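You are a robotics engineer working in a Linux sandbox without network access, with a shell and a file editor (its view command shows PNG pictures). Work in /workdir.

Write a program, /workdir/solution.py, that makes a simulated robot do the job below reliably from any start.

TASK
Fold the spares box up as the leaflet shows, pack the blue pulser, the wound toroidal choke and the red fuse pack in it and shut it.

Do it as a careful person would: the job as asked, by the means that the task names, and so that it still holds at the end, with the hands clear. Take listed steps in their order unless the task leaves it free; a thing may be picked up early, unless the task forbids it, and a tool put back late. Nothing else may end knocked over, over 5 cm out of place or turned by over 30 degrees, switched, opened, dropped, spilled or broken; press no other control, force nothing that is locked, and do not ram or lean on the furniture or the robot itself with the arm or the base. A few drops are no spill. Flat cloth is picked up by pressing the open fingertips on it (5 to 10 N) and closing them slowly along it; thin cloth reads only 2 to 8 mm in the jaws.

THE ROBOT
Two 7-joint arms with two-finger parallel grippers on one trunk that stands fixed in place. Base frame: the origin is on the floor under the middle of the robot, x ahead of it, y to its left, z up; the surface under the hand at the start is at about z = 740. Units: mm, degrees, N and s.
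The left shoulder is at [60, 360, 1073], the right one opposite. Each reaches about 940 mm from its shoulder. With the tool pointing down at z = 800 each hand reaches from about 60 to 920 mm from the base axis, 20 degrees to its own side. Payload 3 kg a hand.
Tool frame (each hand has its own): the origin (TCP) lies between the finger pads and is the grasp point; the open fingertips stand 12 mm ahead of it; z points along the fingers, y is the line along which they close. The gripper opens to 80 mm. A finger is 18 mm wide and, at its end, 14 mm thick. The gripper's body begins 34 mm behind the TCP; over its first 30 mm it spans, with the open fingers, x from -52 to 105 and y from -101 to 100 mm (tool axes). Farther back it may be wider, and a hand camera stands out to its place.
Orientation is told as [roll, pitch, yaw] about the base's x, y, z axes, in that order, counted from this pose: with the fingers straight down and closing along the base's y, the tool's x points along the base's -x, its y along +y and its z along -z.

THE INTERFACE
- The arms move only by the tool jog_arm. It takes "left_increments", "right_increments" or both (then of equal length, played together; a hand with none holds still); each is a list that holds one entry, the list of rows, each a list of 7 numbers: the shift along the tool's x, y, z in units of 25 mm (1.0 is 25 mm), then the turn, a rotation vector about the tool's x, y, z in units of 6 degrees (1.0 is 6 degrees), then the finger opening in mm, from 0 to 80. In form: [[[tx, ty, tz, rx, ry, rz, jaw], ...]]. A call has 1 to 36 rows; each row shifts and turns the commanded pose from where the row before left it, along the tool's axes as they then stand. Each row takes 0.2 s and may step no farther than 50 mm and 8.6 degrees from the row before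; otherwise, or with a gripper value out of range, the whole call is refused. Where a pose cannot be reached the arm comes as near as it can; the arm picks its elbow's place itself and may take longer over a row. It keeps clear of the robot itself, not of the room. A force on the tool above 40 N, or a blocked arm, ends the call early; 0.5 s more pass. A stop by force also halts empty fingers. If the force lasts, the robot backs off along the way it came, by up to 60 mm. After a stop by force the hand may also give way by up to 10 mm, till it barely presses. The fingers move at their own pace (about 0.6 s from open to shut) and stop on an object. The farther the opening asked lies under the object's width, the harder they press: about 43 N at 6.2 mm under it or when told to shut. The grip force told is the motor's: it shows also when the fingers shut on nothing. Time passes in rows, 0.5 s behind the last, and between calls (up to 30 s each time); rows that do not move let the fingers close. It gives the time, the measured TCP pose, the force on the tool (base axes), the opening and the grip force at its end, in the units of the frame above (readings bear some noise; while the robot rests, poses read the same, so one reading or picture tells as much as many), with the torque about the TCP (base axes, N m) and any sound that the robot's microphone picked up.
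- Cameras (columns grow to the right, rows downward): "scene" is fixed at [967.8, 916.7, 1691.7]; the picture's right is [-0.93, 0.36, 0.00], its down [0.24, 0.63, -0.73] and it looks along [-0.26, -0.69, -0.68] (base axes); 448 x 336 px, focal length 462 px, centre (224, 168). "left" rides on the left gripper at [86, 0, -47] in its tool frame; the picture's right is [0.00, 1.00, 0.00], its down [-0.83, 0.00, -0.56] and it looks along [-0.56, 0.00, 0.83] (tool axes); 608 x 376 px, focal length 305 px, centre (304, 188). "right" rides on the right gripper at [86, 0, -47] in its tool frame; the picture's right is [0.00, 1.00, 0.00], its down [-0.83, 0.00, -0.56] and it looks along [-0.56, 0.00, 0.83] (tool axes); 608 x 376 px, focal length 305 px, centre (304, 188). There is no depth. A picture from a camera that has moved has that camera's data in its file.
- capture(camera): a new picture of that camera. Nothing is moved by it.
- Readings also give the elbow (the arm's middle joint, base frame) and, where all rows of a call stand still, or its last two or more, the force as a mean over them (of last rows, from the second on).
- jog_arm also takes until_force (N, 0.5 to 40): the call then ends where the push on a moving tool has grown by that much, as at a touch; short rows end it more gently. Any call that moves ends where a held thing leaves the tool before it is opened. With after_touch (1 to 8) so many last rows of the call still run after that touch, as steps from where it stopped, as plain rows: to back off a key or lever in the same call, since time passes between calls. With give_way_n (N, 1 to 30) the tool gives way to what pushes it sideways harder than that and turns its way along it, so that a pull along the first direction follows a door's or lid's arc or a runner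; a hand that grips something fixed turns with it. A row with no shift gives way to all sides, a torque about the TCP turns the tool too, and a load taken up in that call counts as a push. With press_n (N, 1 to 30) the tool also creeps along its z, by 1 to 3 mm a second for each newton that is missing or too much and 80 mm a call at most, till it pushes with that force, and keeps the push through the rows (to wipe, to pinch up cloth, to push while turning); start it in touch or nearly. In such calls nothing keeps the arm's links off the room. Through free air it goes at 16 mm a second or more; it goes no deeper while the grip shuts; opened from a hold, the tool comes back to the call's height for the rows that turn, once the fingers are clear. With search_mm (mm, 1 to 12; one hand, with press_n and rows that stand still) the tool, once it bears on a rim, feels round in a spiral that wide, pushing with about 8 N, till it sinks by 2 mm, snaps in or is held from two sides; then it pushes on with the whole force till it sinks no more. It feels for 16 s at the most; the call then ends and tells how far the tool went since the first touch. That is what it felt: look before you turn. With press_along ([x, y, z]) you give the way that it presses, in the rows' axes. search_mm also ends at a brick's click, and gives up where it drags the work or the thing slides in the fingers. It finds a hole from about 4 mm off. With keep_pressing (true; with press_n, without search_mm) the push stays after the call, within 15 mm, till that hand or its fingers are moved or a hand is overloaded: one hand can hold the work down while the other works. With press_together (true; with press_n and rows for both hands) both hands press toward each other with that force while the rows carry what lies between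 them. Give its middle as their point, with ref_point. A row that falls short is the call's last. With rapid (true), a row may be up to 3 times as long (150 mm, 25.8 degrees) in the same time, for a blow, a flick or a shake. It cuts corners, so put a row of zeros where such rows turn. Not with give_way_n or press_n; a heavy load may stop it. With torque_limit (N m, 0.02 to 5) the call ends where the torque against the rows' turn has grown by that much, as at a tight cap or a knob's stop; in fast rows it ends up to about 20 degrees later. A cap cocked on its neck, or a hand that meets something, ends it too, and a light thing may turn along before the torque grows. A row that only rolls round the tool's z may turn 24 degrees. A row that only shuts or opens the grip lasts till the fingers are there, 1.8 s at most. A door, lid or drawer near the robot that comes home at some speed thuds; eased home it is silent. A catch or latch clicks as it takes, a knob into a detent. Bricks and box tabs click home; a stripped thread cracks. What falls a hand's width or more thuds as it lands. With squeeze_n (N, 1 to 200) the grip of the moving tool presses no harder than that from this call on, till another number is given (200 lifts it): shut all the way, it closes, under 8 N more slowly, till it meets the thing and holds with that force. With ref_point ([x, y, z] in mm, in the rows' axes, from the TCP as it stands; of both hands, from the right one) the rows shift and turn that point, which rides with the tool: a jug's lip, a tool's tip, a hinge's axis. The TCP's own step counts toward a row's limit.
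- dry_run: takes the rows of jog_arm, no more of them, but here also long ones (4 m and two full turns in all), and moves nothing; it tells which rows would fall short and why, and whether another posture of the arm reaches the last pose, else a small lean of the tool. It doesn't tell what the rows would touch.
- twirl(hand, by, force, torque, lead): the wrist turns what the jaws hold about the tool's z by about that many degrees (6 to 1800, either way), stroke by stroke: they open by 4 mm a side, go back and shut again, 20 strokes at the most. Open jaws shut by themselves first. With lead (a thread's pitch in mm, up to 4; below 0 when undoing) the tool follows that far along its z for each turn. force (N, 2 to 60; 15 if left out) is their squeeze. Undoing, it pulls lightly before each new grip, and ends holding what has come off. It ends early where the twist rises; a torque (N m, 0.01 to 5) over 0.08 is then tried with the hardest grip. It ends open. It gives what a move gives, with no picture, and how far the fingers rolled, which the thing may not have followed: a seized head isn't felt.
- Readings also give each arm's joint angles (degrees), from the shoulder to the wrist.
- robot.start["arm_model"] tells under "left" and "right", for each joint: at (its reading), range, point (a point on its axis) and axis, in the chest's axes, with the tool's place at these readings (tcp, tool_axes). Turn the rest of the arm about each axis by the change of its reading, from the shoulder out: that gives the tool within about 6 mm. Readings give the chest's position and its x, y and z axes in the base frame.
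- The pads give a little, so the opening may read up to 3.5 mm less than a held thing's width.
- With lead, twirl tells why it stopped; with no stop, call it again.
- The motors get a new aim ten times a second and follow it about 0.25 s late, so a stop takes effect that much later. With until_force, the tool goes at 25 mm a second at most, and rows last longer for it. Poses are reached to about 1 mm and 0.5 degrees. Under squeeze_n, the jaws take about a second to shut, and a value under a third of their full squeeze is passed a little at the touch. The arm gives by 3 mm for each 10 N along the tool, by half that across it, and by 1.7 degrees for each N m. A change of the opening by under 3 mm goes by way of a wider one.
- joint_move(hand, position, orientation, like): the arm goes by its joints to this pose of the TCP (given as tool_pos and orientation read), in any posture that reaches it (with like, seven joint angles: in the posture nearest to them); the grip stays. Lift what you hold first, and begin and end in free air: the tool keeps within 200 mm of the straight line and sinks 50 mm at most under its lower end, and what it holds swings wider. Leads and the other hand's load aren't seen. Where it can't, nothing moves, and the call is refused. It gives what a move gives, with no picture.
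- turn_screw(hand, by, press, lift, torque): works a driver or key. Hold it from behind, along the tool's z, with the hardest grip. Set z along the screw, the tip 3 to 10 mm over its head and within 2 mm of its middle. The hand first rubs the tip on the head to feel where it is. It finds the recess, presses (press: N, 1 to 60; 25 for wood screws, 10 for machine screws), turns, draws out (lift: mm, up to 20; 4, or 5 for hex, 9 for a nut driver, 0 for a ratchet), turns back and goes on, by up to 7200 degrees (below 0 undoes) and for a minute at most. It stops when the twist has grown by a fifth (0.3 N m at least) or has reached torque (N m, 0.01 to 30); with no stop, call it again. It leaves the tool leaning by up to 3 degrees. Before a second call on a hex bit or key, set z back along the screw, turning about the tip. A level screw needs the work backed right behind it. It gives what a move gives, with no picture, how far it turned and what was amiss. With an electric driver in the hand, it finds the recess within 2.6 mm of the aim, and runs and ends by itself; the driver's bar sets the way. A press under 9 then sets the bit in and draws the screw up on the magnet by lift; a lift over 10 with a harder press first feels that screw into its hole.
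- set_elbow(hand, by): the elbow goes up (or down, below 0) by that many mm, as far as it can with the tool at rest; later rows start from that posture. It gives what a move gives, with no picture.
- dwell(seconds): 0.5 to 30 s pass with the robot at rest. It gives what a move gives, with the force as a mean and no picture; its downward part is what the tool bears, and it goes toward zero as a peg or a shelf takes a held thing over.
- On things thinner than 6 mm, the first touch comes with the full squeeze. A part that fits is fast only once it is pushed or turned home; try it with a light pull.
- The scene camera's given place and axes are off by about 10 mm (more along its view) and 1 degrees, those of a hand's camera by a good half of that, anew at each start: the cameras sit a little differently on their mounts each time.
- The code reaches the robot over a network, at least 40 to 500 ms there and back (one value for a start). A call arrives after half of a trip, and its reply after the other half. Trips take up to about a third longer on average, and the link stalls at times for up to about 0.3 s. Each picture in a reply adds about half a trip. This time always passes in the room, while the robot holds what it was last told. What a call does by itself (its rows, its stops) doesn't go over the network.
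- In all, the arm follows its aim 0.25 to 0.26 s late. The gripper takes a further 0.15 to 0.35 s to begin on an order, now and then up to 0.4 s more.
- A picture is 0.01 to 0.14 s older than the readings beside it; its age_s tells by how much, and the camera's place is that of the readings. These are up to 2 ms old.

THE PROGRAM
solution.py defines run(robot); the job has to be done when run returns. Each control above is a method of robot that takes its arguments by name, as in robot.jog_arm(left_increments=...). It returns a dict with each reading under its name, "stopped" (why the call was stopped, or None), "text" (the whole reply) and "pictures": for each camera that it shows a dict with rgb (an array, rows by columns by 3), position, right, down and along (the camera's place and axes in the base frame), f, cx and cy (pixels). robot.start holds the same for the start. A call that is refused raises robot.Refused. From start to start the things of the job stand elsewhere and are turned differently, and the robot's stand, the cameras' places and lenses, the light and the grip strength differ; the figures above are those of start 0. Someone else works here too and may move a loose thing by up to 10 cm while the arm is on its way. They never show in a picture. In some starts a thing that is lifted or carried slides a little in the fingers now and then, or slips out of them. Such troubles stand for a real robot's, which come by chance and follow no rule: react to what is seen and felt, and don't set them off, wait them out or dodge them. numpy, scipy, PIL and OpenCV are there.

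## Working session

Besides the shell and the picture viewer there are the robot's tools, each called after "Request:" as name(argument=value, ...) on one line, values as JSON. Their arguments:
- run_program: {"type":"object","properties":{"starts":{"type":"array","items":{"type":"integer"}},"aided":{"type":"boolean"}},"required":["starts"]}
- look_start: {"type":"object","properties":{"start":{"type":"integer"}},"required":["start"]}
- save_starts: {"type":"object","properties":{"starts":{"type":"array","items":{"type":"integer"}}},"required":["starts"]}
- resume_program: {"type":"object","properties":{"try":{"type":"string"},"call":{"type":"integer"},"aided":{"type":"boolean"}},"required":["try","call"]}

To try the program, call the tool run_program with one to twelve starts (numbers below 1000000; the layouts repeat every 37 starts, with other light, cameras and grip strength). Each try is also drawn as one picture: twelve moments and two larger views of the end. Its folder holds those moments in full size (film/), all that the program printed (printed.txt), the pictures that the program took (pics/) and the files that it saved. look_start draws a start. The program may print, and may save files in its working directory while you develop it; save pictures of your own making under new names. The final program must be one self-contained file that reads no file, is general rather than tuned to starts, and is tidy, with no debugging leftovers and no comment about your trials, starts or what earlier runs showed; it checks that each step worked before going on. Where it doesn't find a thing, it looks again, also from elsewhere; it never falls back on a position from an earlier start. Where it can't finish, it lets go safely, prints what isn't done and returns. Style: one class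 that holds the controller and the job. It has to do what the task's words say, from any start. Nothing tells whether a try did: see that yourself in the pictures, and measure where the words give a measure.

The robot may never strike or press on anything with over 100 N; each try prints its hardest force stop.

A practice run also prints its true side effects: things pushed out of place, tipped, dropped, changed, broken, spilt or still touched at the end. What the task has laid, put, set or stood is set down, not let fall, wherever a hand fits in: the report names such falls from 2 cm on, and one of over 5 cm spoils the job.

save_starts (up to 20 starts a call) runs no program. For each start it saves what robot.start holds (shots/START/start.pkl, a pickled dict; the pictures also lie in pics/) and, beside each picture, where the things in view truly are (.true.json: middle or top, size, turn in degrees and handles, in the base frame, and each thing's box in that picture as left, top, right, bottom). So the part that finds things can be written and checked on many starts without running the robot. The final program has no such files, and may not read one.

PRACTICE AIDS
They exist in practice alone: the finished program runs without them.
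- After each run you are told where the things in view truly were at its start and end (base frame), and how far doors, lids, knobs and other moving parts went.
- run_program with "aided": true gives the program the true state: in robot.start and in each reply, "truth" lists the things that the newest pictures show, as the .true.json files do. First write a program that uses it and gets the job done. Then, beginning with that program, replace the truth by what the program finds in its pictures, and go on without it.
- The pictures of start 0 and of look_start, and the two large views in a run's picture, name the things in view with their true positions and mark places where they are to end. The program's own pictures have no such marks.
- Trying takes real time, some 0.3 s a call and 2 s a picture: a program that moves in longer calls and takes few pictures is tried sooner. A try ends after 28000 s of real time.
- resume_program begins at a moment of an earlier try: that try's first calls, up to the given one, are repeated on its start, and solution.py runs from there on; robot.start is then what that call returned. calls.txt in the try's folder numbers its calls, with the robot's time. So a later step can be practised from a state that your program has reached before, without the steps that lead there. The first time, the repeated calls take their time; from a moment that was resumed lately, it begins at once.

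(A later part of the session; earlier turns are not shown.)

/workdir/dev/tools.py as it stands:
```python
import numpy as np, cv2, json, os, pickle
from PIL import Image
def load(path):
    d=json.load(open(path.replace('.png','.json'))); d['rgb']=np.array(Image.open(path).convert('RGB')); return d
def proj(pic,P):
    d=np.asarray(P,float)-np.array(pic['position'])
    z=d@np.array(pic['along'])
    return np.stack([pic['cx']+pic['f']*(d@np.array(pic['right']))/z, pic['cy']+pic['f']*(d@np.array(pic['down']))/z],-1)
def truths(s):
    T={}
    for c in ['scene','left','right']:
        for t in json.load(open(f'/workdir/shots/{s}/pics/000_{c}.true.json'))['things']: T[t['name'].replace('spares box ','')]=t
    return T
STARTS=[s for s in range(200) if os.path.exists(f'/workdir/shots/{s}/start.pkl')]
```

```bash
cd /workdir && cat src/d_job.py | tail -n +331; cat src/e_run.py
```

```text
            raise RuntimeError(f'reaching the {part}')
        cost, hand, poses = self.cheapest(options, self.obstacles(part, back_wall), 10)
        return cost, hand, poses[0]

    def plan_carry(self, part, back_wall, hand, grasp, x, y, az):
        """A low way from a grasp to over a place, as (cost, poses). The hand comes upright on the way."""
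        start, options = self.in_box(grasp), []
        low = 68 + np.hypot(*start[4:6]) / 2
        for z, turn, (share_x, share_y), out in itertools.product(
                (low, 130, 200), (0, -40, 40, -80, 80), ((.5, .5), (0, .7), (0, .2), (.7, 0)), (0, -30, 30, 70)):
            via = start[:2] + (vec(x, y) - start[:2]) * (share_x, share_y) + (out * np.sign(start[0]), 0)
            pose, poses = vec(*grasp[:2], TABLE + z, *grasp[3:6], 0), []
            for waypoint in (to(*via, az=start[3] + turn, lx=start[4] / 2, ly=start[5] / 2), to(x, y, lx=0, ly=0), to(az=az)):
                poses += self.interpolate(hand, [waypoint], pose)
                pose = poses[-1]
            strain = max(0, *(self.stretch(hand, pose) - ARM_SPAN - 5 for pose in poses))
            options.append(((z - low) / 4 + len(poses) / 8 + abs(out) / 30 + 20 * strain, hand, poses))
        return self.cheapest(options, self.obstacles(part, back_wall), 12)[::2]

    def park(self, hand):
        """Takes a hand away from the other one, then up and out to its own side."""
        back, out = (PARKING[hand] - self.origin) @ self.box_axes
        if np.linalg.norm(self.in_box(self.aim[hand])[:3] - out) > 30:
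            aside = to(y=min(0, self.place(hand)[1])) if hand == self.tray_hand else to()
            self.travel(hand, self.upward(hand), aside, to(*back[:2], lx=0, ly=0), to(*back), to(*out))

    def backed(self, pose, rise):
        """The pose drawn back along the tool until it is that much higher."""
        axis = self.tool_axes(pose)[:, 2]
        return pose + vec(*axis * rise / axis[2], 0, 0, 0, 0)

    def hover(self, hand, pose):
        """Takes one hand to a pose by a high way, with the other out of its way."""
        place = self.waypoint(pose)
        way = [dict(place, n=3)]
        self.park(self.other(hand))
        if np.linalg.norm((pose - self.aim[hand])[[0, 1, 3]]) > 25:
            way = [self.within_reach(hand, to(z=HIGH_Z)), self.within_reach(hand, dict(place, z=HIGH_Z))] + way
        self.travel(hand, *way)

    def pick(self, part):
        """Grips a part, after a look from close by. Returns the hand and its pose."""
        _, hand, grasp = self.plan_grasp(part, self.angle['back wall'])
        for _ in range(4):
            self.hover(hand, self.backed(grasp, 76))
            self.locate(part, hand)
            _, hand, grasp = self.plan_grasp(part, self.angle['back wall'])
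            if np.linalg.norm((self.backed(grasp, 76) - self.aim[hand])[[0, 1, 3]]) < 20:
                break
        self.hover(hand, self.backed(grasp, 76))
        self.go(hand, dict(self.waypoint(self.backed(grasp, 32)), n=2), resumes=0)
        self.go(hand, dict(self.waypoint(grasp), n=4), until_force=5, resumes=0)
        self.go(hand, to(jaw=0, n=4), resumes=0)
        if not min(self.parts[part][2][:2]) - 7 < self.reading[hand + '_width'] < grasp[6] - 5:
            raise InterruptedError('the grasp missed')
        self.carrier = hand
        return hand, grasp

    def transfer(self, part, x, y, az, floor):
        """Carries a part to a place and sets it down with a light grip, in which it can settle flat."""
        hand, grasp = self.pick(part)
        width = self.reading[hand + '_width']
        _, poses = self.plan_carry(part, self.angle['back wall'], hand, grasp, x, y, az)
        way = [self.waypoint(pose) for pose in poses]
        self.travel(hand, to(z=way[0]['z'], n=3), *way, to(z=floor + 12 + np.hypot(*grasp[4:6]) / 2, n=3))
        self.parts[part] = self.origin + self.box_axes @ (x, y, floor), *self.parts[part][1:]
        self.go(hand, to(n=2), to(z=floor + 3.5, n=5), squeeze_n=8, resumes=0)
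        self.carrier = None
        self.go(hand, to(jaw=min(80, width + 10), n=4), to(z=75, n=4), squeeze_n=200)
        self.locate(part, hand)

    def let_go(self):
        """Opens the hands, after lowering a part that is held until it touches down."""
        for hand in HANDS:
            jaw = max(70, self.aim[hand][6])
            if hand == self.carrier and self.reading[hand + '_width'] > 15:
                self.jog({hand: self.interpolate(hand, [to(z=5, n=12)])}, until_force=3)
                jaw = min(80, self.reading[hand + '_width'] + 16)
            self.jog({hand: self.interpolate(hand, [to(jaw=jaw, n=4)])}, squeeze_n=200)
        self.carrier = None

    def barred_by_lid(self, part):
        def cost(back_wall):
            grasp_cost, hand, grasp = self.plan_grasp(part, back_wall)
            return grasp_cost + self.plan_carry(part, back_wall, hand, grasp, *PLACES[part])[0]

        return cost(42) > cost(self.angle['back wall']) + 18

    def fetch(self, part):
        """Brings a part beside the box; toward the leaflet, since the table may end on the other side."""
        side = np.sign(self.box_axes[:, 0] @ (self.leaflet.mean(0) - self.origin))
        others = [centre for name, (centre, _, _) in self.parts.items() if name != part]

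        def room(y):
            spot = self.origin + self.box_axes @ (side * 124, y, 0)
            return min([np.linalg.norm(spot - other) for other in others] + [90]) - abs(y - 30) / 10

        self.transfer(part, side * 124, max(range(-40, 71, 10), key=room), 90 + 90 * side, 0)

    def packed(self, part):
        """Whether a part lies about in its place, out of the way of the lid, its flap and its wings."""
        centre, yaw, size = self.parts[part]
        corners = ((rectangle(centre, yaw, size, TABLE) - self.origin) @ self.box_axes)[:, :2]
        clear = size[2] < 44 and abs(corners[:, 0]).max() < 72 and corners[:, 1].min() > -65
        return clear and np.linalg.norm(corners.mean(0) - PLACES[part][:2]) < 20

    def pack(self):
        for part in PARTS.keys() - self.parts.keys():
            self.seek(part)
        for part in PARTS:
            self.step(f'fetching the {part}', lambda: not self.barred_by_lid(part), lambda: self.fetch(part))
        self.step('folding the back wall', lambda: self.lid_slope() > 14, self.raise_lid, dict(zip(BACK, (24, 0, 66))))
        for part in PARTS:
            self.step(f'packing the {part}', lambda: self.packed(part), lambda: self.transfer(part, *PLACES[part], CARD))

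    # ------------------------------------------------------------------ shutting

    def shut_lid(self):
        """One hand swings the lid over; the other keeps the box from sliding and then tucks the flap in."""
        pusher, tucker, x = self.lid_hand, self.tray_hand, 26
        rest = min(self.lid_slope(), 35)
        wall_rises = (rest, 98) if self.angle['lid'] < 18 else (70, 155)  # a creased lid draws the wall up later

        def on_lid(slope, **more):
            wall = np.interp(slope, wall_rises, (rest, 90))
            lean = np.interp(slope, (130, 158, 170, 178), (22, 31, 31, 22))
            along, overlap = max(slope, 90 - lean), np.interp(slope, (55, 90), (20, 38))
            corner = vec(WALL_Y, CARD / 2) + (TOP_Y - WALL_Y) * heading(wall) + (FLAP_Y - TOP_Y) * heading(slope)
            off = CARD / 2 + FINGER * abs(sin(along + lean))
            return to(-x, *corner - overlap * heading(along) + off * heading(along - 90), ly=lean, **more)

        def tuck(y, z, n=3):
            return to(x, y - FINGER * cos(25), z - FINGER * sin(25), n=n)

        start = on_lid(rest - 3)
        self.station({pusher: dict(start, y=start['y'] + 12 + FLAP_WIDTH * cos(rest + 50), az=90, lx=0, jaw=40),
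                      tucker: dict(tuck(-100, 30), az=-90, lx=0, ly=-25, jaw=50)})
        self.move({pusher: [to(z=start['z'], n=6)], tucker: [tuck(-100, 30, 6), tuck(-82, 30)]})
        self.go(pusher, *(on_lid(a) for a in np.linspace(rest - 3, 130, 21)))
        self.go(tucker, tuck(-135, 30), dict(tuck(-135, 70), jaw=30))
        self.go(pusher, *(on_lid(a) for a in np.linspace(135, 158, 6)))
        for reach in (-60, -53, -46):
            self.go(tucker, tuck(reach, 69, 8))
            self.move({pusher: [on_lid(166, n=5), to(n=2)], tucker: [tuck(reach, 66, 5)]})
            if self.force(pusher)[2] < 10:
                break
            self.go(pusher, on_lid(158, n=2))
        self.move({pusher: [on_lid(170, n=4)], tucker: [tuck(-67, 65, 4)]})
        self.go(tucker, tuck(-130, 66, 4))
        self.go(pusher, on_lid(176, n=3), on_lid(180, n=4), to(n=10))
        self.go(pusher, to(z=75, n=3))

    def lid_slope(self):
        return self.angle['back wall'] + self.angle['lid']

    def is_shut(self):
        return self.lid_slope() > 173 and self.angle['back wall'] > 78

    def run(self):
        try:
            self.find_all()
            self.fold_tray()
            self.fold_lid()
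            self.pack()
            self.step('shutting the lid', self.is_shut, self.shut_lid, dict(zip(BACK, (89, 92, 87))))
        except (RuntimeError, InterruptedError, self.robot.Refused) as trouble:
            print(f'Not done: {trouble}, and all that follows it.')
            with contextlib.suppress(InterruptedError, self.robot.Refused):
                self.let_go()
                self.rise()

def run(robot):
    BoxPacker(robot).run()
```

```bash
cd /workdir && cat src/c_vision.py; cat dev/mk; ls dev; cat dev/kin.py
```

```text
    # ------------------------------------------------------------------ seeing the box

    def panel_frames(self, angles):
        """For each panel, the axes and shift that take it from the flat blank to its place in the base frame."""
        frames = {}
        for name, (parent, point, axis, _) in PANELS.items():
            turn, (axes, shift) = rotation(axis * angles[name]), frames[parent] if parent else (self.box_axes, self.origin)
            frames[name] = axes @ turn, axes @ (point - turn @ point) + shift
        return frames

    def outlines(self, angles):
        return {name: PANELS[name][3] @ axes.T + shift for name, (axes, shift) in self.panel_frames(angles).items()}

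    def look(self, camera):
        return prepared(camera, self.robot.capture(camera=camera)['pictures'][camera])

    def camera(self, view):
        """A view's eye, axes and focal length, with the corrections found for its camera."""
        fix = self.camera_fix[view['camera']]
        return view['position'] + view['axes'] @ fix[:3], view['axes'] @ rotation(fix[3:6]), view['f'] * (1 + fix[6] / 100)

    def project(self, view, points):
        eye, axes, focal = self.camera(view)
        seen = (points - eye) @ axes
        return focal * seen[..., :2] / np.maximum(seen[..., 2:], 1) + (view['cx'], view['cy'])

    def rays(self, view, pixels):
        eye, axes, focal = self.camera(view)
        return eye, (pixels - (view['cx'], view['cy'])) / focal @ axes[:, :2].T + axes[:, 2]

    def cast(self, frames, eye, rays):
        """How far each ray goes till it meets the box, and what it meets: BACKDROP, INNER_FACE or OUTER_FACE."""
        depth, face = np.full(len(rays), np.inf), np.full(len(rays), BACKDROP)
        for name, (axes, shift) in frames.items():
            corners = PANELS[name][3] @ axes.T + shift - eye
            walls = np.cross(corners, np.roll(corners, 1, 0))
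            inside = np.flatnonzero((walls * np.sign(walls[0] @ corners[1]) @ rays.T > 0).all(0))
            height = corners[0] @ axes[:, 2]
            distance = height / (rays[inside] @ axes[:, 2])
            nearer = distance < depth[inside]
            depth[inside[nearer]], face[inside[nearer]] = distance[nearer], INNER_FACE if height < 0 else OUTER_FACE
        return depth, face

    def estimate(self):
        return np.concatenate([self.origin[:2], [self.yaw, *self.angle.values()], *self.camera_fix.values()])

    def assume(self, estimate):
        self.origin, self.yaw = vec(*estimate[:2], TABLE), estimate[2]
        self.angle = dict(zip(PANELS, estimate[3:]))
        self.camera_fix = dict(zip(CAMERAS, estimate[3 + len(PANELS):].reshape(len(CAMERAS), -1)))

    def mismatch(self, views):
        """In how many grid points the pictures and the estimate differ about where the card's brown side shows."""
        frames = self.panel_frames(self.angle)
        return sum(abs((self.cast(frames, *self.rays(view, view['grid']))[1] == INNER_FACE) - view['brown']).sum()
                   for view in views)

    def search(self, views, shift, turn, panels, effort):
        """Seeks the box within this shift and turn of its last place, with these panels anywhere in their ranges."""
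        start = self.estimate()
        free = [0, 1, 2] + [3 + list(PANELS).index(panel) for panel in panels]
        bounds = np.r_[start[:3, None] + np.outer((shift, shift, turn), (-1, 1)), ANGLE_LIMITS][free]

        def cost(values):
            estimate = start.copy()
            estimate[free] = values
            self.assume(estimate)
            return self.mismatch(views) + 8 * np.sum(abs(values - start[free]) / np.ptp(bounds, axis=1))

        return cost(lowest(cost, bounds, start[free], effort))

    def edge_points(self):
        return np.concatenate([EDGE_SAMPLES[name] @ axes.T + shift for name, (axes, shift) in self.panel_frames(self.angle).items()])

    def edge_offsets(self, view, points, blur):
        """For pairs of points along edges: the normal in the picture, the way to the edge seen there, and its weight."""
        pixels = self.project(view, points)
        normals = (pixels[:, 1] - pixels[:, 0])[:, ::-1] * (1, -1)
        normals /= np.linalg.norm(normals, axis=1, keepdims=True) + 1e-9
        steps = np.arange(-2.5 * blur - 1, 2.5 * blur + 1.1, .5)
        lines = pixels[:, :1] + steps[:, None] * normals[:, None]
        light, warmth = (np.gradient(sample(view[key], lines), .5, axis=1) for key in ('light', 'warmth'))
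        contrast = np.hypot(light, 1.5 * warmth)
        peaks = (contrast[:, 1:-1] > contrast[:, :-2]) & (contrast[:, 1:-1] >= contrast[:, 2:])
        weights = peaks * ramp(contrast[:, 1:-1], .012, .1) * np.exp(-.5 * (steps[1:-1] / blur) ** 2)
        total = weights.sum(1)
        return normals, weights @ steps[1:-1] / (total + 1e-9), total / (total + .15)

    def in_sight(self, view, points, margin=3):
        pixels, eye = self.project(view, points), self.camera(view)[0]
        framed = ((pixels > margin) & (pixels < vec(*view['light'].shape[::-1]) - margin)).all(1)
        return framed & (self.cast(self.panel_frames(self.angle), eye, points - eye)[0] > .999)

    def refine(self, views, spread, blurs):
        """Draws the box's edges onto those in the pictures. Returns the misfit, and the share of edges that the hands see."""
        start, free = self.estimate(), np.flatnonzero(spread)
        for blur in blurs:
            estimate, points = self.estimate(), self.edge_points()
            shown = [self.in_sight(view, points[:, 0]) for view in views]
            found = [self.edge_offsets(view, points, blur) for view in views]

            def across(trial):
                self.assume(trial)
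                moved = self.edge_points()[:, 0]
                return np.concatenate([(self.project(view, moved) * edges[0]).sum(1) for view, edges in zip(views, found)])

            slopes = (np.array([across(estimate + .1 * nudge) for nudge in np.eye(len(start))[free]]) - across(estimate)) / .1
            offsets, weights = (np.concatenate([edges[i] for edges in found]) for i in (1, 2))
            weighted = slopes * weights * np.concatenate(shown) / (2 * blur) ** 2
            stiffness = spread[free] ** -2.
            estimate[free] += np.linalg.solve(weighted @ slopes.T + np.diag(stiffness),
                                              weighted @ offsets + stiffness * (start - estimate)[free])
            estimate[3:3 + len(PANELS)] = np.clip(estimate[3:3 + len(PANELS)], *ANGLE_LIMITS.T)
            self.assume(estimate)
        close = weights[np.concatenate([seen & (view['camera'] in HANDS) for view, seen in zip(views, shown)])]
        return np.sum(.8 - weights[np.concatenate(shown)]), close.sum() / (len(close) + 5)

    def find_blank(self, views):
        """Seeks the flat blank all over the table."""
        found = []
        for self.yaw in (0, 90, 180, 270):
            self.origin = vec(580, 0, TABLE)
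            found.append((self.search(views, 280, 55, (), 12), self.yaw, self.origin))
        _, self.yaw, self.origin = min(found, key=lambda option: option[0])

    def calibrate(self, views):
        spread = np.r_[30, 30, 5, np.zeros(len(PANELS)), np.outer((1, 1, 2), CAMERA_SPREAD).ravel()]
        return self.refine(views, spread, (14, 12, 10, 8, 8, 6, 6, 4, 4, 3, 3, 2, 2, 1.5, 1.5))[1]

    def fit_box(self, views, expected, shift=10, turn=4):
        """Fits the box from how it was and from how it should be now. Returns the share of edges that the best fit finds."""
        before, fits = self.estimate(), []
        for angles, free in (({}, ()), (expected, ()), (expected, expected))[:3 if expected else 1]:
            self.assume(before)
            self.angle.update(angles)
            self.search(views, shift, turn, free, 20 if free or shift > 10 else 6)
            loose = [12 if name in expected else 5 if abs(angle) > 8 else .5 for name, angle in self.angle.items()]
            spread = np.r_[5, 5, 2, 0, loose[1:], np.zeros(7 * len(CAMERAS))]
            misfit, share = self.refine(views, spread, (9, 7, 5, 5, 4, 3, 3, 2, 2, 1.5))
            fits.append((self.mismatch(views) + misfit, share, self.estimate()))
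        _, share, estimate = min(fits, key=lambda fit: fit[0])
        self.assume(estimate)
        return share

    def look_from(self, height, lid_place, tray_place):
        usual, self.free_z = self.free_z, height
        self.station({hand: self.within_reach(hand, dict(place, z=height, lx=0, ly=0, jaw=80))
                      for hand, place in ((self.lid_hand, lid_place), (self.tray_hand, tray_place))})
        self.free_z = usual
        return [self.look(hand) for hand in HANDS]

    def look_along(self):
        x = self.stagger() + 20
        return self.look_from(HIGH_Z, to(-x, 125, az=90), to(x, -115, az=-90))

    def look_over(self):
        """Pictures along and across the flat blank; the hands get there by a high way."""
        return self.look_along() + self.look_from(150.0, to(-130, 35, az=180), to(90, -35, az=0))

    # ------------------------------------------------------------------ seeing the other things

    def find_leaflet(self, views):
        """Seeks the rim of the leaflet's light face all around the box, first coarsely and then finely."""
        rim, directions = along_outline(LEAFLET, 40)
        inward = np.cross(unit(np.cross(directions[0], -directions[-1])), directions)
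        blank_faces = [cv2.morphologyEx(view['light'], cv2.MORPH_CLOSE, np.ones((5, 5))) for view in views]

        def best_place(yaw, places, gap):
            axes, score = rotation((0, 0, yaw)), np.zeros(len(places))
            for view, light in zip(views, blank_faces):
                inner, outer = (self.project(view, (places[:, None] + rim + inward * step) @ axes.T + self.origin) for step in (gap, -gap))
                framed = ((outer > 0) & (outer < light.shape[::-1])).all(2)
                rise = sample(light, inner) - sample(light, outer)
                score += (framed * np.clip(np.where(rim[:, 2] > 60, abs(rise) / 2, rise) - .04, -.1, .15)).sum(1)
            return score.max(), yaw, places[score.argmax()]

        yaw, place = 0, vec(0, 290, 0)
        for turns, (width, depth), gap in ((range(0, 360, 4), (300, 130), 14), (range(-5, 6), (27, 27), 5)):
            places = place + np.mgrid[-width:width:gap, -depth:depth:gap, :1].reshape(3, -1).T
            _, yaw, place = max((best_place(yaw + turn, places, gap) for turn in turns), key=lambda found: found[0])
        self.leaflet = (1.02 * LEAFLET + place - (0, 6, 0)) @ rotation((0, 0, yaw)).T + self.origin

    def blobs(self, view, part):
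        """For each patch of the part's colour and about its size: where it would lie, and its hull."""
        colour = view['colours'][part].astype(np.uint8)
        reach = 3 if view['camera'] == 'scene' else 9
        count, labels = cv2.connectedComponents(cv2.dilate(colour, np.ones((reach, reach))))
        for label in range(1, count):
            hull = cv2.convexHull(cv2.findNonZero(colour * (labels == label)))[:, 0]
            eye, ray = self.rays(view, (hull.min(0) + hull.max(0)) / 2)
            depth = (TABLE + 12 - eye[2]) / min(ray[2], -1e-3)
            spot = eye + depth * ray
            if np.linalg.norm(spot - self.first_origin) < 600 and 80 < cv2.contourArea(hull) * (depth / view['f']) ** 2 < 7000:
                boxed = (abs(self.box_axes.T @ (spot - self.origin)) < WALL_Y).all()
                yield vec(*spot[:2], TABLE + CARD * boxed), hull

    def fit_part(self, view, part, spot, hull, order):
        """The place and turn at which the part, with its axes in this order, covers the hull best.

        Both are cast from the eye onto a map of the surface below, where what is hidden doesn't count.
        Returns (share in common, centre, yaw, size).
        """
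        size, (eye, rays) = vec(*PARTS[part])[order], self.rays(view, hull)

        def mapped(sight):
            points = (eye - spot + sight * (spot[2] - eye[2]) / np.minimum(sight[:, 2:], -.05))[:, 1::-1] + 90
            return cv2.fillConvexPoly(np.zeros((180, 180), np.uint8), cv2.convexHull(np.int32(16 * points)), 1, shift=4) > 0

        def model(values):
            middle, axes = vec(*values[:2], spot[2] + size[2] / 2), rotation((0, 0, values[2]))[:, np.argsort(order)]
            return mapped(coloured_points(part, (eye - middle) @ axes) @ axes.T + middle - eye)

        def cost(values):
            covered = model(values)
            common, either, hidden, whole = map(np.count_nonzero, (covered & seen, covered & shown | seen, covered & ~shown, covered))
            return .15 * hidden / (whole + 1) - common / (either + 1)

        def around(guess, reach):
            return lowest(cost, guess[:, None] + np.outer(reach, (-1, 1)), guess, 20)

        seen = mapped(rays)
        shown = seen | self.in_sight(view, spot + np.mgrid[-90:90, -90:90, 2:3].reshape(3, -1).T, 0).reshape(seen.shape)
        rough = around(vec(*spot[:2], 0), (24, 24, 110))
        best = min((around(rough + (0, 0, turn), (8, 8, 12)) for turn in (0, 90)), key=cost)
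        centre = vec(*best[:2], spot[2])
        yaw = self.base_yaw(view, centre) if part == 'wound toroidal choke' and order == FLAT else best[2]
        return -cost(best) - .45 * np.mean(~shown[model(best)]), centre, yaw, size

    def base_yaw(self, view, centre):
        """The turn of the choke's square black base."""
        def contrast(yaw):
            inner, outer = (along_outline(rectangle(centre, yaw, (side, side, 0), centre[2] + 2), side / 11.5)[0] for side in (37, 47))
            light = sample(view['light'], self.project(view, np.stack([inner, outer])))
            return np.clip(light[1] - light[0], 0, .8).sum()

        return max(range(0, 90, 2), key=contrast)

    def find_part(self, part, views, least):
        """Takes the part's place from the best picture of it, if its shape fits that well. It is likeliest to lie flat."""
        found = False
        for view in views:
            for blob in self.blobs(view, part):
                fits = [self.fit_part(view, part, *blob, FLAT)]
                if view['camera'] in HANDS and fits[0][0] < .88:
                    tipped = (self.fit_part(view, part, *blob, order) for order in TIPPED)
                    fits += [fit for fit in tipped if fit[0] > .92]
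                share, *place = max(fits, key=lambda fit: fit[0])
                share -= .1 * (view['camera'] == 'scene')
                if share > least:
                    least, self.parts[part], found = share, place, True
        return found

    def seek(self, part):
        """Looks for a part with all cameras: at once, with the arms drawn back, and from over the box."""
        def draw_back():
            for hand in HANDS:
                self.park(hand)
                self.travel(hand, to(az=self.in_box(vec(0, 0, 0, 180, 0, 0, 0))[3]))

        def over_box():
            self.hover('left', vec(*self.origin[:2], TABLE + self.free_z, 180, 0, 0, 80))

        for move in (self.rise, draw_back, over_box):
            move()
            if self.find_part(part, [self.look(camera) for camera in CAMERAS], .5):
                return
        raise RuntimeError(f'finding the {part}')

    def locate(self, part, hand):
        if not self.find_part(part, [self.look(hand)], .6):
            self.seek(part)

    def find_all(self):
        """Finds the blank, sets the cameras right by it, and then finds the leaflet and the parts."""
        views = [prepared(camera, picture) for camera, picture in self.reading['pictures'].items()]
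        for _ in range(3):
            self.find_blank(views)
            self.calibrate(views)
            self.share_work()
            views += self.look_over()
            if self.calibrate(views) > GOOD_FIT:
                break
            views = [self.look(camera) for camera in CAMERAS]
            self.camera_fix = {camera: np.zeros(7) for camera in CAMERAS}
        else:
            raise RuntimeError('finding the blank')
        self.first_origin = self.origin
        self.find_leaflet(views)
        for part in PARTS:
            self.find_part(part, views, .6)

    def survey(self, expected):
        """Finds the box again, farther off too if it has moved, and any part that is plainly in sight."""
        views = [self.look(camera) for camera in (CAMERAS if self.free_z > 150 else HANDS)]
        before = self.estimate()
        if self.fit_box(views, expected) < GOOD_FIT:
            self.assume(before)
            views += [self.look('scene')] + self.look_along()
            if self.fit_box(views, expected, 130, 35) < POOR_FIT:
                raise RuntimeError('finding the box again')
        for part in PARTS:
            self.find_part(part, views, .86)
#!/bin/bash
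# mk 'python statements' [class] [run call]
cd /workdir; cat src/[a-d]_*.py dev/aid.py > solution.py
python3 - "$@" >> solution.py <<'P'
import sys,glob,pickle
a=sys.argv[1:]; cls=a[1] if len(a)>1 else 'Aided'
print(f"def run(robot):\n    s = {cls}(robot)")
if len(a)>2:
    f=sorted(glob.glob(f'/workdir/runs/{a[2]}*/records.pkl'),key=len)[0]
    R=[pickle.loads(r) for r in pickle.load(open(f,'rb'))]; r=[r for r in R if r['n']<=int(a[3])][-1]
    print(f"    r = pickle.loads({pickle.dumps(r)!r}); s.__dict__.update(r['state']); s.robot.T = {{**r['T'], **s.robot.T}}; s.robot.n = {a[3]}; s.angle.setdefault('floor', 0.)")
print("    try:\n        "+a[0]+"\n    except Exception: print(traceback.format_exc()[-600:])")
P
ALL
G
L
P
PB
PP
Q
S
X
aid.py
clr.py
e1.py
e10.py
e11.py
e12.py
e13.py
e14.py
e15.py
e2.py
e3.py
e4.py
e5.py
e6.py
e7.py
e8.py
e9.py
ed.py
gap.py
gap2.py
kin.py
lay.py
lay2.py
lib.py
lib2.py
lk.py
mk
need.py
paper.py
pb.py
pbs.py
pp.py
pv.py
sheet.py
show.py
sl.py
st.py
t1.py
tk.py
tools.py
top.py
v1.py
v2.py
v3.py
vis.py
wall.py
import numpy as np, pickle
from scipy.spatial.transform import Rotation as Rot
np.set_printoptions(precision=0,suppress=True,linewidth=200)
def fk(m,q):
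    R=np.eye(3); t=np.array([0,0,1073.]); pts=[]; ax=[]
    for i in range(7):
        p=np.array(m['point'][i]); a=np.array(m['axis'][i])
        pts.append(R@p+t); ax.append(R@a)
        r=Rot.from_rotvec(a*(q[i]-m['at'][i]),degrees=True).as_matrix()
        t=t+R@(p-r@p); R=R@r
    return np.array(pts),np.array(ax),R@m['tcp']+t,R@np.array(m['tool_axes']).T
def line(m,q,n=20):
    p,a,t,R=fk(m,q)
    k=[p[3],p[4],p[6]-107*R[:,2],p[6]+40*R[:,2]]
    return np.concatenate([np.linspace(u,v,n) for u,v in zip(k,k[1:])]),p
if __name__=='__main__':
    M,D=pickle.load(open('/workdir/runs/020_start4/d.pkl','rb'))
    for d in D:
        if 'reach' not in d['text']: continue
        a,pa=line(M['left'],d['left_joint angles']); b,pb=line(M['right'],d['right_joint angles'])
        dd=np.linalg.norm(a[:,None]-b,axis=2); i,j=np.unravel_index(dd.argmin(),dd.shape)
        def sw(p):
            u=p[4]-p[0]; n=np.cross([0,0,1],u); return (p[3]-p[0])@n/np.linalg.norm(n)
        print('meet' in d['text'],round(dd.min()),i,j,b[j]-a[i],'elbow off plane',round(sw(pa)),round(sw(pb)),'wr',round(np.linalg.norm(pa[4]-pa[0])),np.array(d['left_joint angles']),np.array(d['right_joint angles']))
```

```bash
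cd /workdir && cat dev/wall.py; cat dev/S; cat dev/Q; cat dev/G; cat dev/paper.py; cat dev/PP; ls; ls -d tries/095* runs/095* 2>/dev/null | head -20
```

```text
"""wall.py runprefix: least distance of the right elbow from the plane 180 mm behind the leaflet"""
import sys,glob,pickle,re; sys.path.insert(0,'/workdir/dev')
from kin import *
m=pickle.load(open('/workdir/shots/0/start.pkl','rb'))['arm_model']
for d in sorted(glob.glob(f'/workdir/runs/{sys.argv[1]}*')):
    R=[pickle.loads(r) for r in pickle.load(open(d+'/records.pkl','rb'))]; L=R[-1]['T'].get('leaflet')
    if not L: continue
    name={int(l.split()[0][1:]):l.split()[1][:8] for l in open(d+'/log.txt') if l[0]=='#'}
    a=np.radians(L['yaw']); n=np.array([-np.sin(a),np.cos(a),0]); o={}
    for r in R:
        p=fk(m['right'],r['q']['right'])[0]; g=180-(p[3]-L['centre'])@n; k=name.get(r['n'])
        if k not in o or g<o[k][0]: o[k]=(round(g),r['n'],round(r['q']['right'][3]))
    print(d.split('/')[-1],round(L['yaw']),*[f'{k}#{v[1]}:{v[0]}q{v[2]}' for k,v in sorted(o.items(),key=lambda kv:kv[1])[:4]])
#!/bin/bash
# short log: only troubles and the last state
for d in /workdir/runs/$1*; do echo "== $(basename $d)"; python3 - $d/log.txt <<'P'
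import sys,re
st={};n=0
for l in open(sys.argv[1]):
    l=re.sub(' +',' ',l.strip()).replace('[ ','[')
    if l.startswith('yaw') or not l: continue
    if not l.startswith('#'): print('  '+l[:160]); continue
    f=l.split()[1]; st.update({k:v for k,v in re.findall(r' ([A-Z]+)=(-?\d+)',l)})
    if f=='bear_on' and l.endswith((': th',': t')): continue
    if '//' in l and 'click' not in l:
        n+=1
        if n<14: print('  '+re.sub(r' (e[lr]|flip.)=-?\d+|approached as far as the arm can|; the commanded.*','',l)[:210])
print('  end',' '.join(k+v for k,v in st.items()))
P
done
#!/usr/bin/env python3
import sys,glob,pickle,numpy as np
np.set_printoptions(precision=0,suppress=True,linewidth=200)
for r in map(pickle.loads,pickle.load(open(min(glob.glob(f'/workdir/runs/{sys.argv[1]}*/records.pkl'),key=len),'rb'))):
    if int(sys.argv[3])<=r['n']<=int(sys.argv[4]): print(r['n'],np.array(r['q'][sys.argv[2]]).round().astype(int),r['meas'][sys.argv[2]].round().astype(int))
#!/bin/bash
# G run from to
awk -v a=$2 -v b=$3 '/^#/{n=substr($1,2)+0} n>=a && n<=b' $(ls -d /workdir/runs/$1* | head -1)/log.txt | sed 's/  */ /g; s/\[ /[/g; s/ \]/]/g; s/ e[lr]=-*[0-9]*//g; s/ flip.=.//g' | cut -c1-${4:-170}
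"""Paper run: follows the job on every layout without the simulator; reports arm gaps and stretch per stage."""
import sys,glob; sys.path.insert(0,'/workdir/dev')
from tools import *
exec(''.join(open(f).read() for f in sorted(glob.glob('/workdir/src/[a-d]_*.py'))))
U=lambda v:v/np.linalg.norm(v)
def armpts(s,h,pose):
    up=-s.tool_axes(pose)[:,2]; tip=pose[:3]; S=SHOULDER[h]
    T=tip+222*up; d=S-T; W=T+88*U(d-up*(d@up)); v=W-S; L=np.linalg.norm(v); v=v/L
    a=(L*L+327**2-393**2)/(2*L); E=S+a*v+np.sqrt(max(0,327**2-a*a))*U(np.array([0,0,1])-v*v[2])
    k=[E,W,T+30*up,tip+170*up]
    n=43*U(np.cross(T-W,-up)); assert n@np.cross([0,0,1],v)>0
    return np.concatenate([np.linspace(u,w,12) for u,w in zip(k,k[1:])]+[np.linspace(W+.2*(T-W),W+.4*(E-W),12)+n])
NOM={'raising the first side':{'left side':40},'folding the second side':{'right side':82},'folding the first side':{'left side':82},
 'lifting the inner wall':{'inner wall':67},'raising the front wall':{'front wall':41},'locking the inner wall':{'front wall':90,'wall top':80,'inner wall':100,'left side':90,'right side':90},'folding the back wall':{'back wall':39}}
NAMES=['left side','right side','left front ear','right front ear','left back ear','right back ear','front wall','wall top','inner wall','back wall','lid','left wing','right wing','flap']
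class Paper(BoxPacker):
    def __init__(s,n):
        class Rb: start=pickle.load(open(f'/workdir/shots/{n}/start.pkl','rb'))
        super().__init__(Rb); s.T=truths(n); b=s.T['spares box']; s.origin=vec(*b['centre'][:2],740); s.yaw=b['yaw']; s.first_origin=s.origin
        s.share_work() if hasattr(s,'share_work') else s.share(); s.track=[]; s.stage='start'; s.k=0
        T=s.T; s.parts = {k: (vec(*T[k]['centre'][:2], TABLE), T[k]['yaw'], PARTS[k]) for k in PARTS}; s.reading=dict(s.reading,left_width=45,right_width=45); s.notes=[]
        s.leaflet=pickle.load(open(f'/tmp/leaf_{n}.pkl','rb'))
        if 'leaflet' in T: s.leaflet = (LEAFLET - (0, 96.5, 0)) @ rotation((0, 0, T['leaflet']['yaw'])).T + (*T['leaflet']['centre'][:2], TABLE)
        s.true_leaflet=L=s.leaflet; f=L[:2].mean(0); s.leaflet=f+1.02*(L-f)-6*U(np.cross([0,0,1],L[1]-L[0]))
    def locate(s,*a): pass
    def look(s,*a): pass
    def travel(s,h,*w): s.go(h,*w)
    def untwist(s,h): pass
    def transfer(s,part,x,y,az,f):
        c,h,p=s.plan_grasp(part,s.angle['back wall']); s.reading[h+'_width']=p[6]-22; c2,w=s.plan_carry(part,s.angle['back wall'],h,p,x,y,az)
        s.notes.append(f"{part[0]}{h[0].upper()}{np.hypot(*p[4:6]):.0f}/{c:.0f}+{c2:.0f}"+(f"z{w[0][2]-740:.0f}" if w[0][2]>840 else '')+'*'*(f==0))
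        super().transfer(part,x,y,az,f); c,_,z=s.parts[part]; s.parts[part]=c,s.aim[h][3],z
    def share(s):
        n = vec(-s.origin[1], s.origin[0], 0); ax = s.box_axes
        if ax[:, 1] @ n < 0: s.lid_hand, s.tray_hand = 'right', 'left'
        s.mirror = -1 if (ax[:, 0] @ n > 0) == (s.lid_hand == 'left') else 1
    def jog(s,tracks,**o):
        for i in range(max(map(len,tracks.values()))):
            for h,p in tracks.items(): s.aim[h]=p[i].copy()
            s.track.append((s.stage,{h:s.aim[h].copy() for h in HANDS},s.origin.copy(),dict(s.angle)))
        return 'click'
    def measured(s,h): return s.aim[h].copy() if hasattr(s,'track') else super().measured(h)
    def force(s,h): return vec(0,0,25)
    def skim_table(s,*a): pass
    def bear_on(s,hand,w,away,depth,push): s.go(hand,w(depth)); return depth
    def survey(s,*a,**k): pass
    def step(s,what,done,action,panels=(),tries=1):
        if done(): return
        panels=list(panels or ())
        s.stage=(''.join(w[0] for w in panels[0].split()).upper()+(what[:2] if 'wall' in what or 'side' in what else '') if panels else what[:4]+what.split()[2][0]); action(); s.rise()
        s.angle.update(NOM.get(what,{p:{'ear':85,'wing':96,'flap':58}.get(p.split()[-1],0) for p in panels}))

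# hand boxes in (tool x, tool y, height above tip)
BOX={'body':((-27,27),(-100,100),(46,115)),'block':((-52,-27),(-25,25),(62,99)),'cam':((27,105),(-23,23),(52,100)),'neck':((-45,45),(-45,45),(115,200))}
def surf(b):
    g=np.stack(np.meshgrid(*[np.linspace(lo,hi,int((hi-lo)/12)+2) for lo,hi in b]),-1).reshape(-1,3); B=np.array(b)
    return g[((g==B[:,0])|(g==B[:,1])).any(1)]
PTS=np.concatenate([surf(b) for b in BOX.values()])
def handpts(s,p): return (PTS*[1,1,-1])@s.tool_axes(p).T+p[:3]
def boxd(q,b):
    B=np.array(b,float); d=np.abs(q-B.mean(1))-(B[:,1]-B[:,0])/2
    return (np.linalg.norm(np.maximum(d,0),axis=1)+np.minimum(d.max(1),0)).min()
def handd(s,p,pts):
    q=((pts-p[:3])@s.tool_axes(p))*[1,1,-1]; return min(boxd(q,b) for b in BOX.values())
def cardpts(s,o,ang):
    F=s.panel_frames(ang); out=[]
    for k,(_,_,_,ol) in PANELS.items():
        e=np.concatenate([np.linspace(a,b,int(np.linalg.norm(a-b)/10)+2) for a,b in zip(ol,np.roll(ol,1,0))]); out.append(e@F[k][0].T+F[k][1])
    return np.concatenate(out)-s.origin+o
def leafpts(s):
    if s.leaflet is None: return None
    return np.concatenate([np.linspace(a,b,30) for a,b in np.linspace(s.true_leaflet[:2],s.true_leaflet[:1:-1],24)])
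    u,v=np.meshgrid(np.linspace(-1,1,30),np.linspace(-1,1,41)); L=np.stack([u*t['size'][0]/2,v*t['size'][1]/2,(1-abs(v))*t['size'][2]],-1).reshape(-1,3)
    return L@rotation((0,0,t['yaw'])).T+[*t['centre'][:2],740]
if __name__=='__main__':
  np.set_printoptions(precision=0,suppress=True,linewidth=200)
  for n in ([int(a) for a in sys.argv[2].split(',')] if len(sys.argv)>2 else [n for n in STARTS if n<37 or n==44]):
    s=Paper(n); eval(sys.argv[1]); res={}; LF=leafpts(s); last=None
    for st,P,o,ang in s.track:
        for h in HANDS: P[h][2]=max(P[h][2],743.2+9*sin(np.hypot(*P[h][4:6]))) if P[h][2]<740.5 else P[h][2]
        a,b=(armpts(s,h,P[h]) for h in HANDS); key=(tuple(o),tuple(ang.values()))
        if key!=last: CP=cardpts(s,o,ang); last=key
        m={'a':np.linalg.norm(a[:,None]-b,axis=2).min()-130,'R':714-max(s.stretch(h,P[h]) for h in HANDS),
           'h':min(handd(s,P[h],handpts(s,P[s.other(h)])) for h in HANDS)-10,'c':min(handd(s,P[h],CP) for h in HANDS)-3 if st not in('FWlo','shut') else 9,
           'f':min(np.linalg.norm(q[:24,None]-(CP if LF is None else np.r_[CP,LF]),axis=2).min() for q in (a,b))-70 if st!='shut' else 9,
           'L':min(handd(s,P[h],LF) for h in HANDS)-25 if LF is not None else 9}
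        for k,v in m.items():
            if v<res.get((st,k),(0,))[0]: res[st,k]=(v,P,o)
    print(n,int(s.yaw),int(s.box_axes[:,1]@(s.origin-s.first_origin)),' '.join(f"{st}:{k}{v[0]:.0f}" for (st,k),v in res.items() if v[0]<-1),'|',*s.notes)
    if len(sys.argv)>3:
        for k,v in res.items(): s.origin=v[2]; k[1] in sys.argv[3] and v[0]<-4 and print('  ',k,round(v[0]),s.in_box(v[1][s.lid_hand]),s.in_box(v[1][s.tray_hand]))
cd /workdir; dev/P "$(cat dev/ALL)" | sed 's/ RW:c-1//; s/ packr:c-1//; s/ shut:h-[5-8]//; s/ pack.:L-\([0-9]\|1[0-4]\)\b//g; s/ .R[12]\?0\/1\?[0-9]+[0-9]\( \|$\)/ /g; s/ .R[12]\?0\/1\?[0-9]+[0-9]\( \|$\)/ /g'
dev
pics
runs
shots
solution.py
src
start0
runs/095_start37
runs/095_start4
runs/095_start49
runs/095_start51
runs/095_start53
runs/095_start55
runs/095_start58
runs/095_start60
runs/095_start63
runs/095_start65
runs/095_start67
runs/095_start70
```

```bash
cd /workdir && dev/S 095_start4/; for r in 4 63 65 58 51; do echo; echo "== $r"; grep -n "something outside" runs/095_start$r/log.txt | head -3 | cut -c1-250; done; cat dev/aid.py; cat /tmp/n.py | head -40
```

```text
== calls.txt
== film
== film.png
== log.txt
== pics
== printed.txt
== records.pkl
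== solution.py

== 4
222:#223 travel t548 B[142.5 -23.2 258.3] F[1 0 0] w50 | er=4 // the right forearm leant on something, up to 73 N // stopped in row 4 (right hand): the arm was blocked (forearm on something outside); the commanded pose is now the measured one
232:#230 travel t558 B[160.9 -35.5 254.7] F[ 0 -1  1] w50 | box=[-2  1]-0t0 // the right forearm leant on something, up to 182 N // stopped in row 4 (right hand): the arm was blocked (forearm on something outside); the commanded pose is now the measu
242:#237 travel t567 B[170.4 -40.2 259.3] F[0 0 0] w50 | box=[-1  1]-0t0 // the right forearm leant on something, up to 61 N // stopped in row 3 (right hand): the arm was blocked (forearm on something outside); the commanded pose is now the measured 

== 63
198:#210 travel t540 B[ 169.6 -116.2  255.2] F[0 0 0] w50 |  // the right forearm leant on something, up to 86 N // stopped in row 4 (right hand): the arm was blocked (forearm on something outside); the commanded pose is now the measured one

== 65

== 58
250:#246 rise t632 A[-25.9 -32.7 186.6] F[-2  1  0] w40 B[  23.5 -140.1  178.2] F[-1 -1  0] w30 | el=2 er=8 flipr=9 // the right forearm leant on something, up to 90 N // stopped in row 4 (right hand): the arm was blocked (forearm on something outsid
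252:#247 set_elbow right [-66.  31. 105. 151. -48.  45.  57.] // the right forearm leant on something, up to 29 N // stopped (right hand): the arm was blocked (forearm on something outside); the commanded pose is now the measured one
253:#248 rise t635 A[-25.4 -32.3 182.6] F[ 0 -1  0] w40 B[  25.4 -138.1  177.1] F[ 0 -1  0] w30 |  // the right forearm leant on something, up to 25 N // stopped in row 6 (right hand): the arm was blocked (forearm on something outside); the commanded

== 51
292:#293 shut_lid t671 A[-25.2 262.8 200.1] F[0 0 1] w40 B[  27.1 -106.2  197.4] F[ 0  0 -1] w50 | er=6 // the right forearm leant on something, up to 36 N // stopped in row 1 (right hand): the arm was blocked (forearm on something outside); the comm
295:#295 shut_lid t674 A[-24.8 262.4 200.2] F[0 0 0] w40 B[  28.1 -106.3  196.4] F[-1  0  0] w50 |  // the right forearm leant on something, up to 32 N // stopped in row 1 (right hand): the arm was blocked (forearm on something outside); the commande
312:#307 shut_lid t696 A[-23.2 264.7 199. ] F[ 0 -1  0] w40 B[  26.2 -110.6  194.4] F[0 0 0] w50 |  // the right forearm leant on something, up to 56 N // stopped in row 1 (right hand): the arm was blocked (forearm on something outside); the commande

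LOG = []
def print(*a):
    LOG.append(' '.join(map(str, a))); open('log.txt', 'w').write('\n'.join(LOG) + '\n')
import pickle, sys, traceback
np.set_printoptions(precision=1, suppress=True, linewidth=200)
SHORT = {'left side': 'LS', 'right side': 'RS', 'left front ear': 'LF', 'right front ear': 'RF', 'left back ear': 'LB', 'right back ear': 'RB', 'front wall': 'FW', 'wall top': 'WT', 'inner wall': 'IW', 'back wall': 'BW', 'lid': 'LID', 'left wing': 'LW', 'right wing': 'RW', 'flap': 'FL'}
class Spy:
    def __init__(s, robot): s.r = robot; s.start = robot.start; s.Refused = robot.Refused; s.n = 0; s.T = {}; s.note(robot.start); s.pics = []
    def note(s, res):
        s.T.update({t['name'].replace('spares box ', '').replace('lid ', ''): t for t in res.get('truth', [])})
    def __getattr__(s, k):
        def f(**kw):
            try: res = getattr(s.r, k)(**kw)
            except s.Refused as e: print('refused', k, kw.get('hand'), np.round(kw.get('like', 0)), e); raise
            s.n += 1; s.note(res)
            if k in ('joint_move', 'set_elbow'):
                extra = [l[:150] for l in res['text'].split('\n') if not l.startswith(('time_s', 'left', 'right', 'chest', 'stops so', 'hardest'))]
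                print(f"#{s.n} {k} {kw['hand']} {np.round(res[kw['hand'] + '_joint angles'])}", *('// ' + e for e in extra))
            if k == 'capture': s.pics.append((s.n, kw['camera']))
            return res
        return f
class Logged(BoxPacker):
    def __init__(s, robot):
        super().__init__(Spy(robot)); s.seen = {}; s.tipped = False; s.records = []
    def true_angles(s):
        sw = lambda k: k if s.mirror > 0 else k.replace('left', '#').replace('right', 'left').replace('#', 'right')
        return {k: s.robot.T[sw(k)]['now'] for k in SHORT if sw(k) in s.robot.T}
    def true_pose(s):
        T = s.robot.T; b = T.get('spares box')
        if not b: return None
        C = vec(*b['centre'][:2], TABLE); y = rotation((0, 0, b['yaw']))[:, 1]
        return C - y * WALL_Y * (1 - cos(b['tilt'])), b['yaw'], b['tilt']
    def state(s):
        now = {}; p = s.true_pose()
        if p: now['box'] = f"{(s.box_axes.T @ (p[0] - s.origin))[:2].round().astype(int)}{wrap(p[1] - s.yaw):.0f}t{p[2]:.0f}"
        now.update({SHORT[k]: f"{v:.0f}".replace('-0', '0') for k, v in s.true_angles().items()})
        for h, sg in zip(HANDS, (1, -1)):
            u = s.reading[h + '_tool_pos'] - SHOULDER[h]; n = unit(np.cross((0, 0, sg), u)); now['e' + h[0]] = str(round((s.reading[h + '_elbow'] - SHOULDER[h]) @ n / 20))
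            now['flip' + h[0]] = str(9 * int(abs(s.reading[h + '_joint angles'][2]) > 80))
        ch = {k: v for k, v in now.items() if (v != s.seen.get(k) if k == 'box' else abs(float(v) - float(s.seen.get(k, 0))) > 1)}
        s.seen.update(ch); return ' '.join(f'{k}={v}' for k, v in ch.items())
    def jog(s, tracks, **o):
        moved = [h for h in tracks if abs(np.array(tracks[h]) - s.aim[h]).max() > 1e-6] or list(tracks)
        text = super().jog(tracks, **o); L = s.reading; tracks = moved
        st = [f.name for f in traceback.extract_stack() if f.name not in ('jog', 'move', 'go', '<lambda>', '<genexpr>')]
        extra = [l[:32] if 'passed its limit' in l else l[:200] for l in text.split('\n') if not l.startswith(('time_s', 'left_', 'right_', 'chest', 'left joints', 'right joints', 'stops so', 'hardest press'))]
        t = f"#{s.robot.n} {st[-1]} t{L['time_s']:.0f}"
        for h in tracks: t += f" {'A' if h == s.lid_hand else 'B'}{s.place(h)[:3]} F{s.force(h).round().astype(int)} w{L[h + '_width']:.0f}"
        print(t, '|', s.state(), *('// ' + e for e in extra)); s.dump()
        if 'blocked' in text or 'out of reach' in text: print(*(f"{h} q{np.round(L[h + '_joint angles'])} e{np.round(L[h + '_elbow'])}" for h in HANDS))
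        return text
    def dump(s):
        keep = {k: v for k, v in s.__dict__.items() if k not in ('robot', 'reading', 'records', 'seen', 'views', 'jog', 'go')}
        s.records.append(pickle.dumps(dict(n=s.robot.n, state=keep, T=s.robot.T, pics=list(s.robot.pics), true=s.true_angles(), meas={h: s.measured(h) for h in HANDS}, q={h: s.reading[h + '_joint angles'] for h in HANDS})))
        pickle.dump(s.records, open('records.pkl', 'wb'))
    def errs(s):
        p = s.true_pose(); tr = s.true_angles()
        return f"err{vec(*(s.origin - p[0])[:2], wrap(s.yaw - p[1]))} " + ' '.join(f'{SHORT[k]}{s.angle[k]:.0f}/{v:.0f}' for k, v in tr.items() if abs(s.angle[k] - v) > (16 if 'front ear' in k and v > 88 else 8) and k not in FRONT[1:]) + (f" slope{s.front_slope():.0f}/{sum(tr.get(k, 0) for k in FRONT):.0f}" if abs(s.front_slope() - sum(tr.get(k, 0) for k in FRONT) - 4) > 13 else '')
    def fit_box(s, views, expected, *a):
        q = super().fit_box(views, expected, *a); e = s.errs(); bad = q < .7 or '/' in e or np.linalg.norm(s.origin - s.true_pose()[0]) > 3
        print(f"#{s.robot.n} fit {'// ' * bool(bad)}q{q:.2f} {e}"); s.dump(); return q
    def find_part(s, part, views, least):
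        f = super().find_part(part, views, least)
        if f or least < .8:
            t = s.robot.T[part]; c, y, z = s.parts.get(part, (vec(0, 0, 0), 0, ())); e = vec(*(c - t['centre'])[:2], wrap(4 * (y - t['yaw'])) / 4)
            print(f"#{s.robot.n} part {'// ' * bool(not f or abs(e[:2]).max() > 6 or abs(e[2]) > 12 or tuple(z) != PARTS[part])}{part.split()[-1]} {f} {e} {z if tuple(z) != PARTS[part] else ''} least{least}")
        return f
    def find_all(s):
        super().find_all(); print('yaw', round(s.yaw), s.origin, s.lid_hand, s.mirror, s.errs()); s.dump()
    def survey(s, e): super().survey(e); s.dump()
    def locate(s, *a): super().locate(*a); s.dump()
class Aided(Logged):
    def survey(s, panels=()):
        for h in HANDS + ('scene',) * (s.free_z > 150): s.robot.capture(camera=h)
        s.origin, s.yaw, _ = s.true_pose(); s.angle.update(s.true_angles()); s.true_parts(); s.dump()
    def true_parts(s):
        T = s.robot.T; s.parts = {k: (vec(*T[k]['centre'][:2], TABLE), T[k]['yaw'], PARTS[k]) for k in PARTS if k in T}; s.leaflet = None
        if 'leaflet' in T: s.leaflet = (LEAFLET - (0, 96.5, 0)) @ rotation((0, 0, T['leaflet']['yaw'])).T + (*T['leaflet']['centre'][:2], TABLE)
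    def locate(s, part, hand):
        s.robot.capture(camera=hand); s.true_parts(); s.dump()
    def find_all(s):
        s.origin, s.yaw, _ = s.true_pose(); s.first_origin = s.origin
        s.share_work()
        print('yaw', s.yaw, s.origin, s.lid_hand, s.mirror); s.dump()
        s.look_over(); s.true_parts(); s.dump()
    def look(s, h): s.robot.capture(camera=h)
import sys,glob,pickle; sys.path.insert(0,'/workdir/dev')
from kin import *
np.set_printoptions(precision=2,suppress=True,linewidth=200)
M=pickle.load(open('/workdir/shots/0/start.pkl','rb'))['arm_model']
print(M['right']['range']); print(np.array(M['right']['point']).round(),np.array(M['right']['axis']).round(2), M['right']['at'])
def null(m,q):
    p,a,t,R=fk(m,q); J=np.r_[np.cross(a,t-p).T/300,a.T]; return np.linalg.svd(J)[2][-1]
D=[]
for d in sorted(glob.glob('/workdir/runs/09[125]*')):
    R=[pickle.loads(r) for r in pickle.load(open(d+'/records.pkl','rb'))]; last={}
    name={int(l.split()[0][1:]):l.split()[1] for l in open(d+'/log.txt') if l[0]=='#'}
    for r in R:
        for h in ('left','right'):
            q=np.array(r['q'][h])
            if h in last and abs(q-last[h]).max()>.5: D.append((h,q,null(M[h],q),abs(q-last[h]).max(),name.get(r['n']),r['meas'][h],fk(M[h],q)[0][3],d.split('/')[-1],r['n']))
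            last[h]=q
pickle.dump(D,open('/tmp/null.pkl','wb'))
for h in ('left','right'):
  for lab,sel in (('small',lambda x:x[3]<8),('all',lambda x:True)):
    Q=np.array([x[1] for x in D if x[0]==h and sel(x)]); N=np.array([x[2] for x in D if x[0]==h and sel(x)])
    rg=np.array(M[h]['range']); mid=rg.mean(1); half=np.ptp(rg,axis=1)/2; U=(Q-mid)/half
    out=[]
    for nm,G in (('q-mid',Q-mid),('u/h',U/half),('u3',U**3/half),('u',U),('q-at',Q-M[h]['at'])):
        c=(N*G).sum(1)/np.linalg.norm(G,axis=1); out.append(f'{nm} {np.median(abs(c)):.3f}/{np.percentile(abs(c),90):.3f}')
    A=np.c_[N*Q/57,N]; sc=A.std(0); u,sv,vt=np.linalg.svd(A/sc,full_matrices=False); v=vt[-1]/sc
    print(h,lab,len(Q),*out,'sv',sv[-4:]/len(Q)**.5,'w',v[:7]/v[2],'rest',(-57*v[7:]/v[:7]).round())Traceback (most recent call last):
  File "<stdin>", line 3, in <module>
NotADirectoryError: [Errno 20] Not a directory: '/workdir/runs/095_start4/calls.txt/log.txt'
Traceback (most recent call last):
  File "<stdin>", line 3, in <module>
FileNotFoundError: [Errno 2] No such file or directory: '/workdir/runs/095_start4/film/log.txt'
Traceback (most recent call last):
  File "<stdin>", line 3, in <module>
NotADirectoryError: [Errno 20] Not a directory: '/workdir/runs/095_start4/film.png/log.txt'
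Traceback (most recent call last):
  File "<stdin>", line 3, in <module>
NotADirectoryError: [Errno 20] Not a directory: '/workdir/runs/095_start4/log.txt/log.txt'
Traceback (most recent call last):
  File "<stdin>", line 3, in <module>
FileNotFoundError: [Errno 2] No such file or directory: '/workdir/runs/095_start4/pics/log.txt'
Traceback (most recent call last):
  File "<stdin>", line 3, in <module>
NotADirectoryError: [Errno 20] Not a directory: '/workdir/runs/095_start4/printed.txt/log.txt'
Traceback (most recent call last):
  File "<stdin>", line 3, in <module>
NotADirectoryError: [Errno 20] Not a directory: '/workdir/runs/095_start4/records.pkl/log.txt'
Traceback (most recent call last):
  File "<stdin>", line 3, in <module>
NotADirectoryError: [Errno 20] Not a directory: '/workdir/runs/095_start4/solution.py/log.txt'
```

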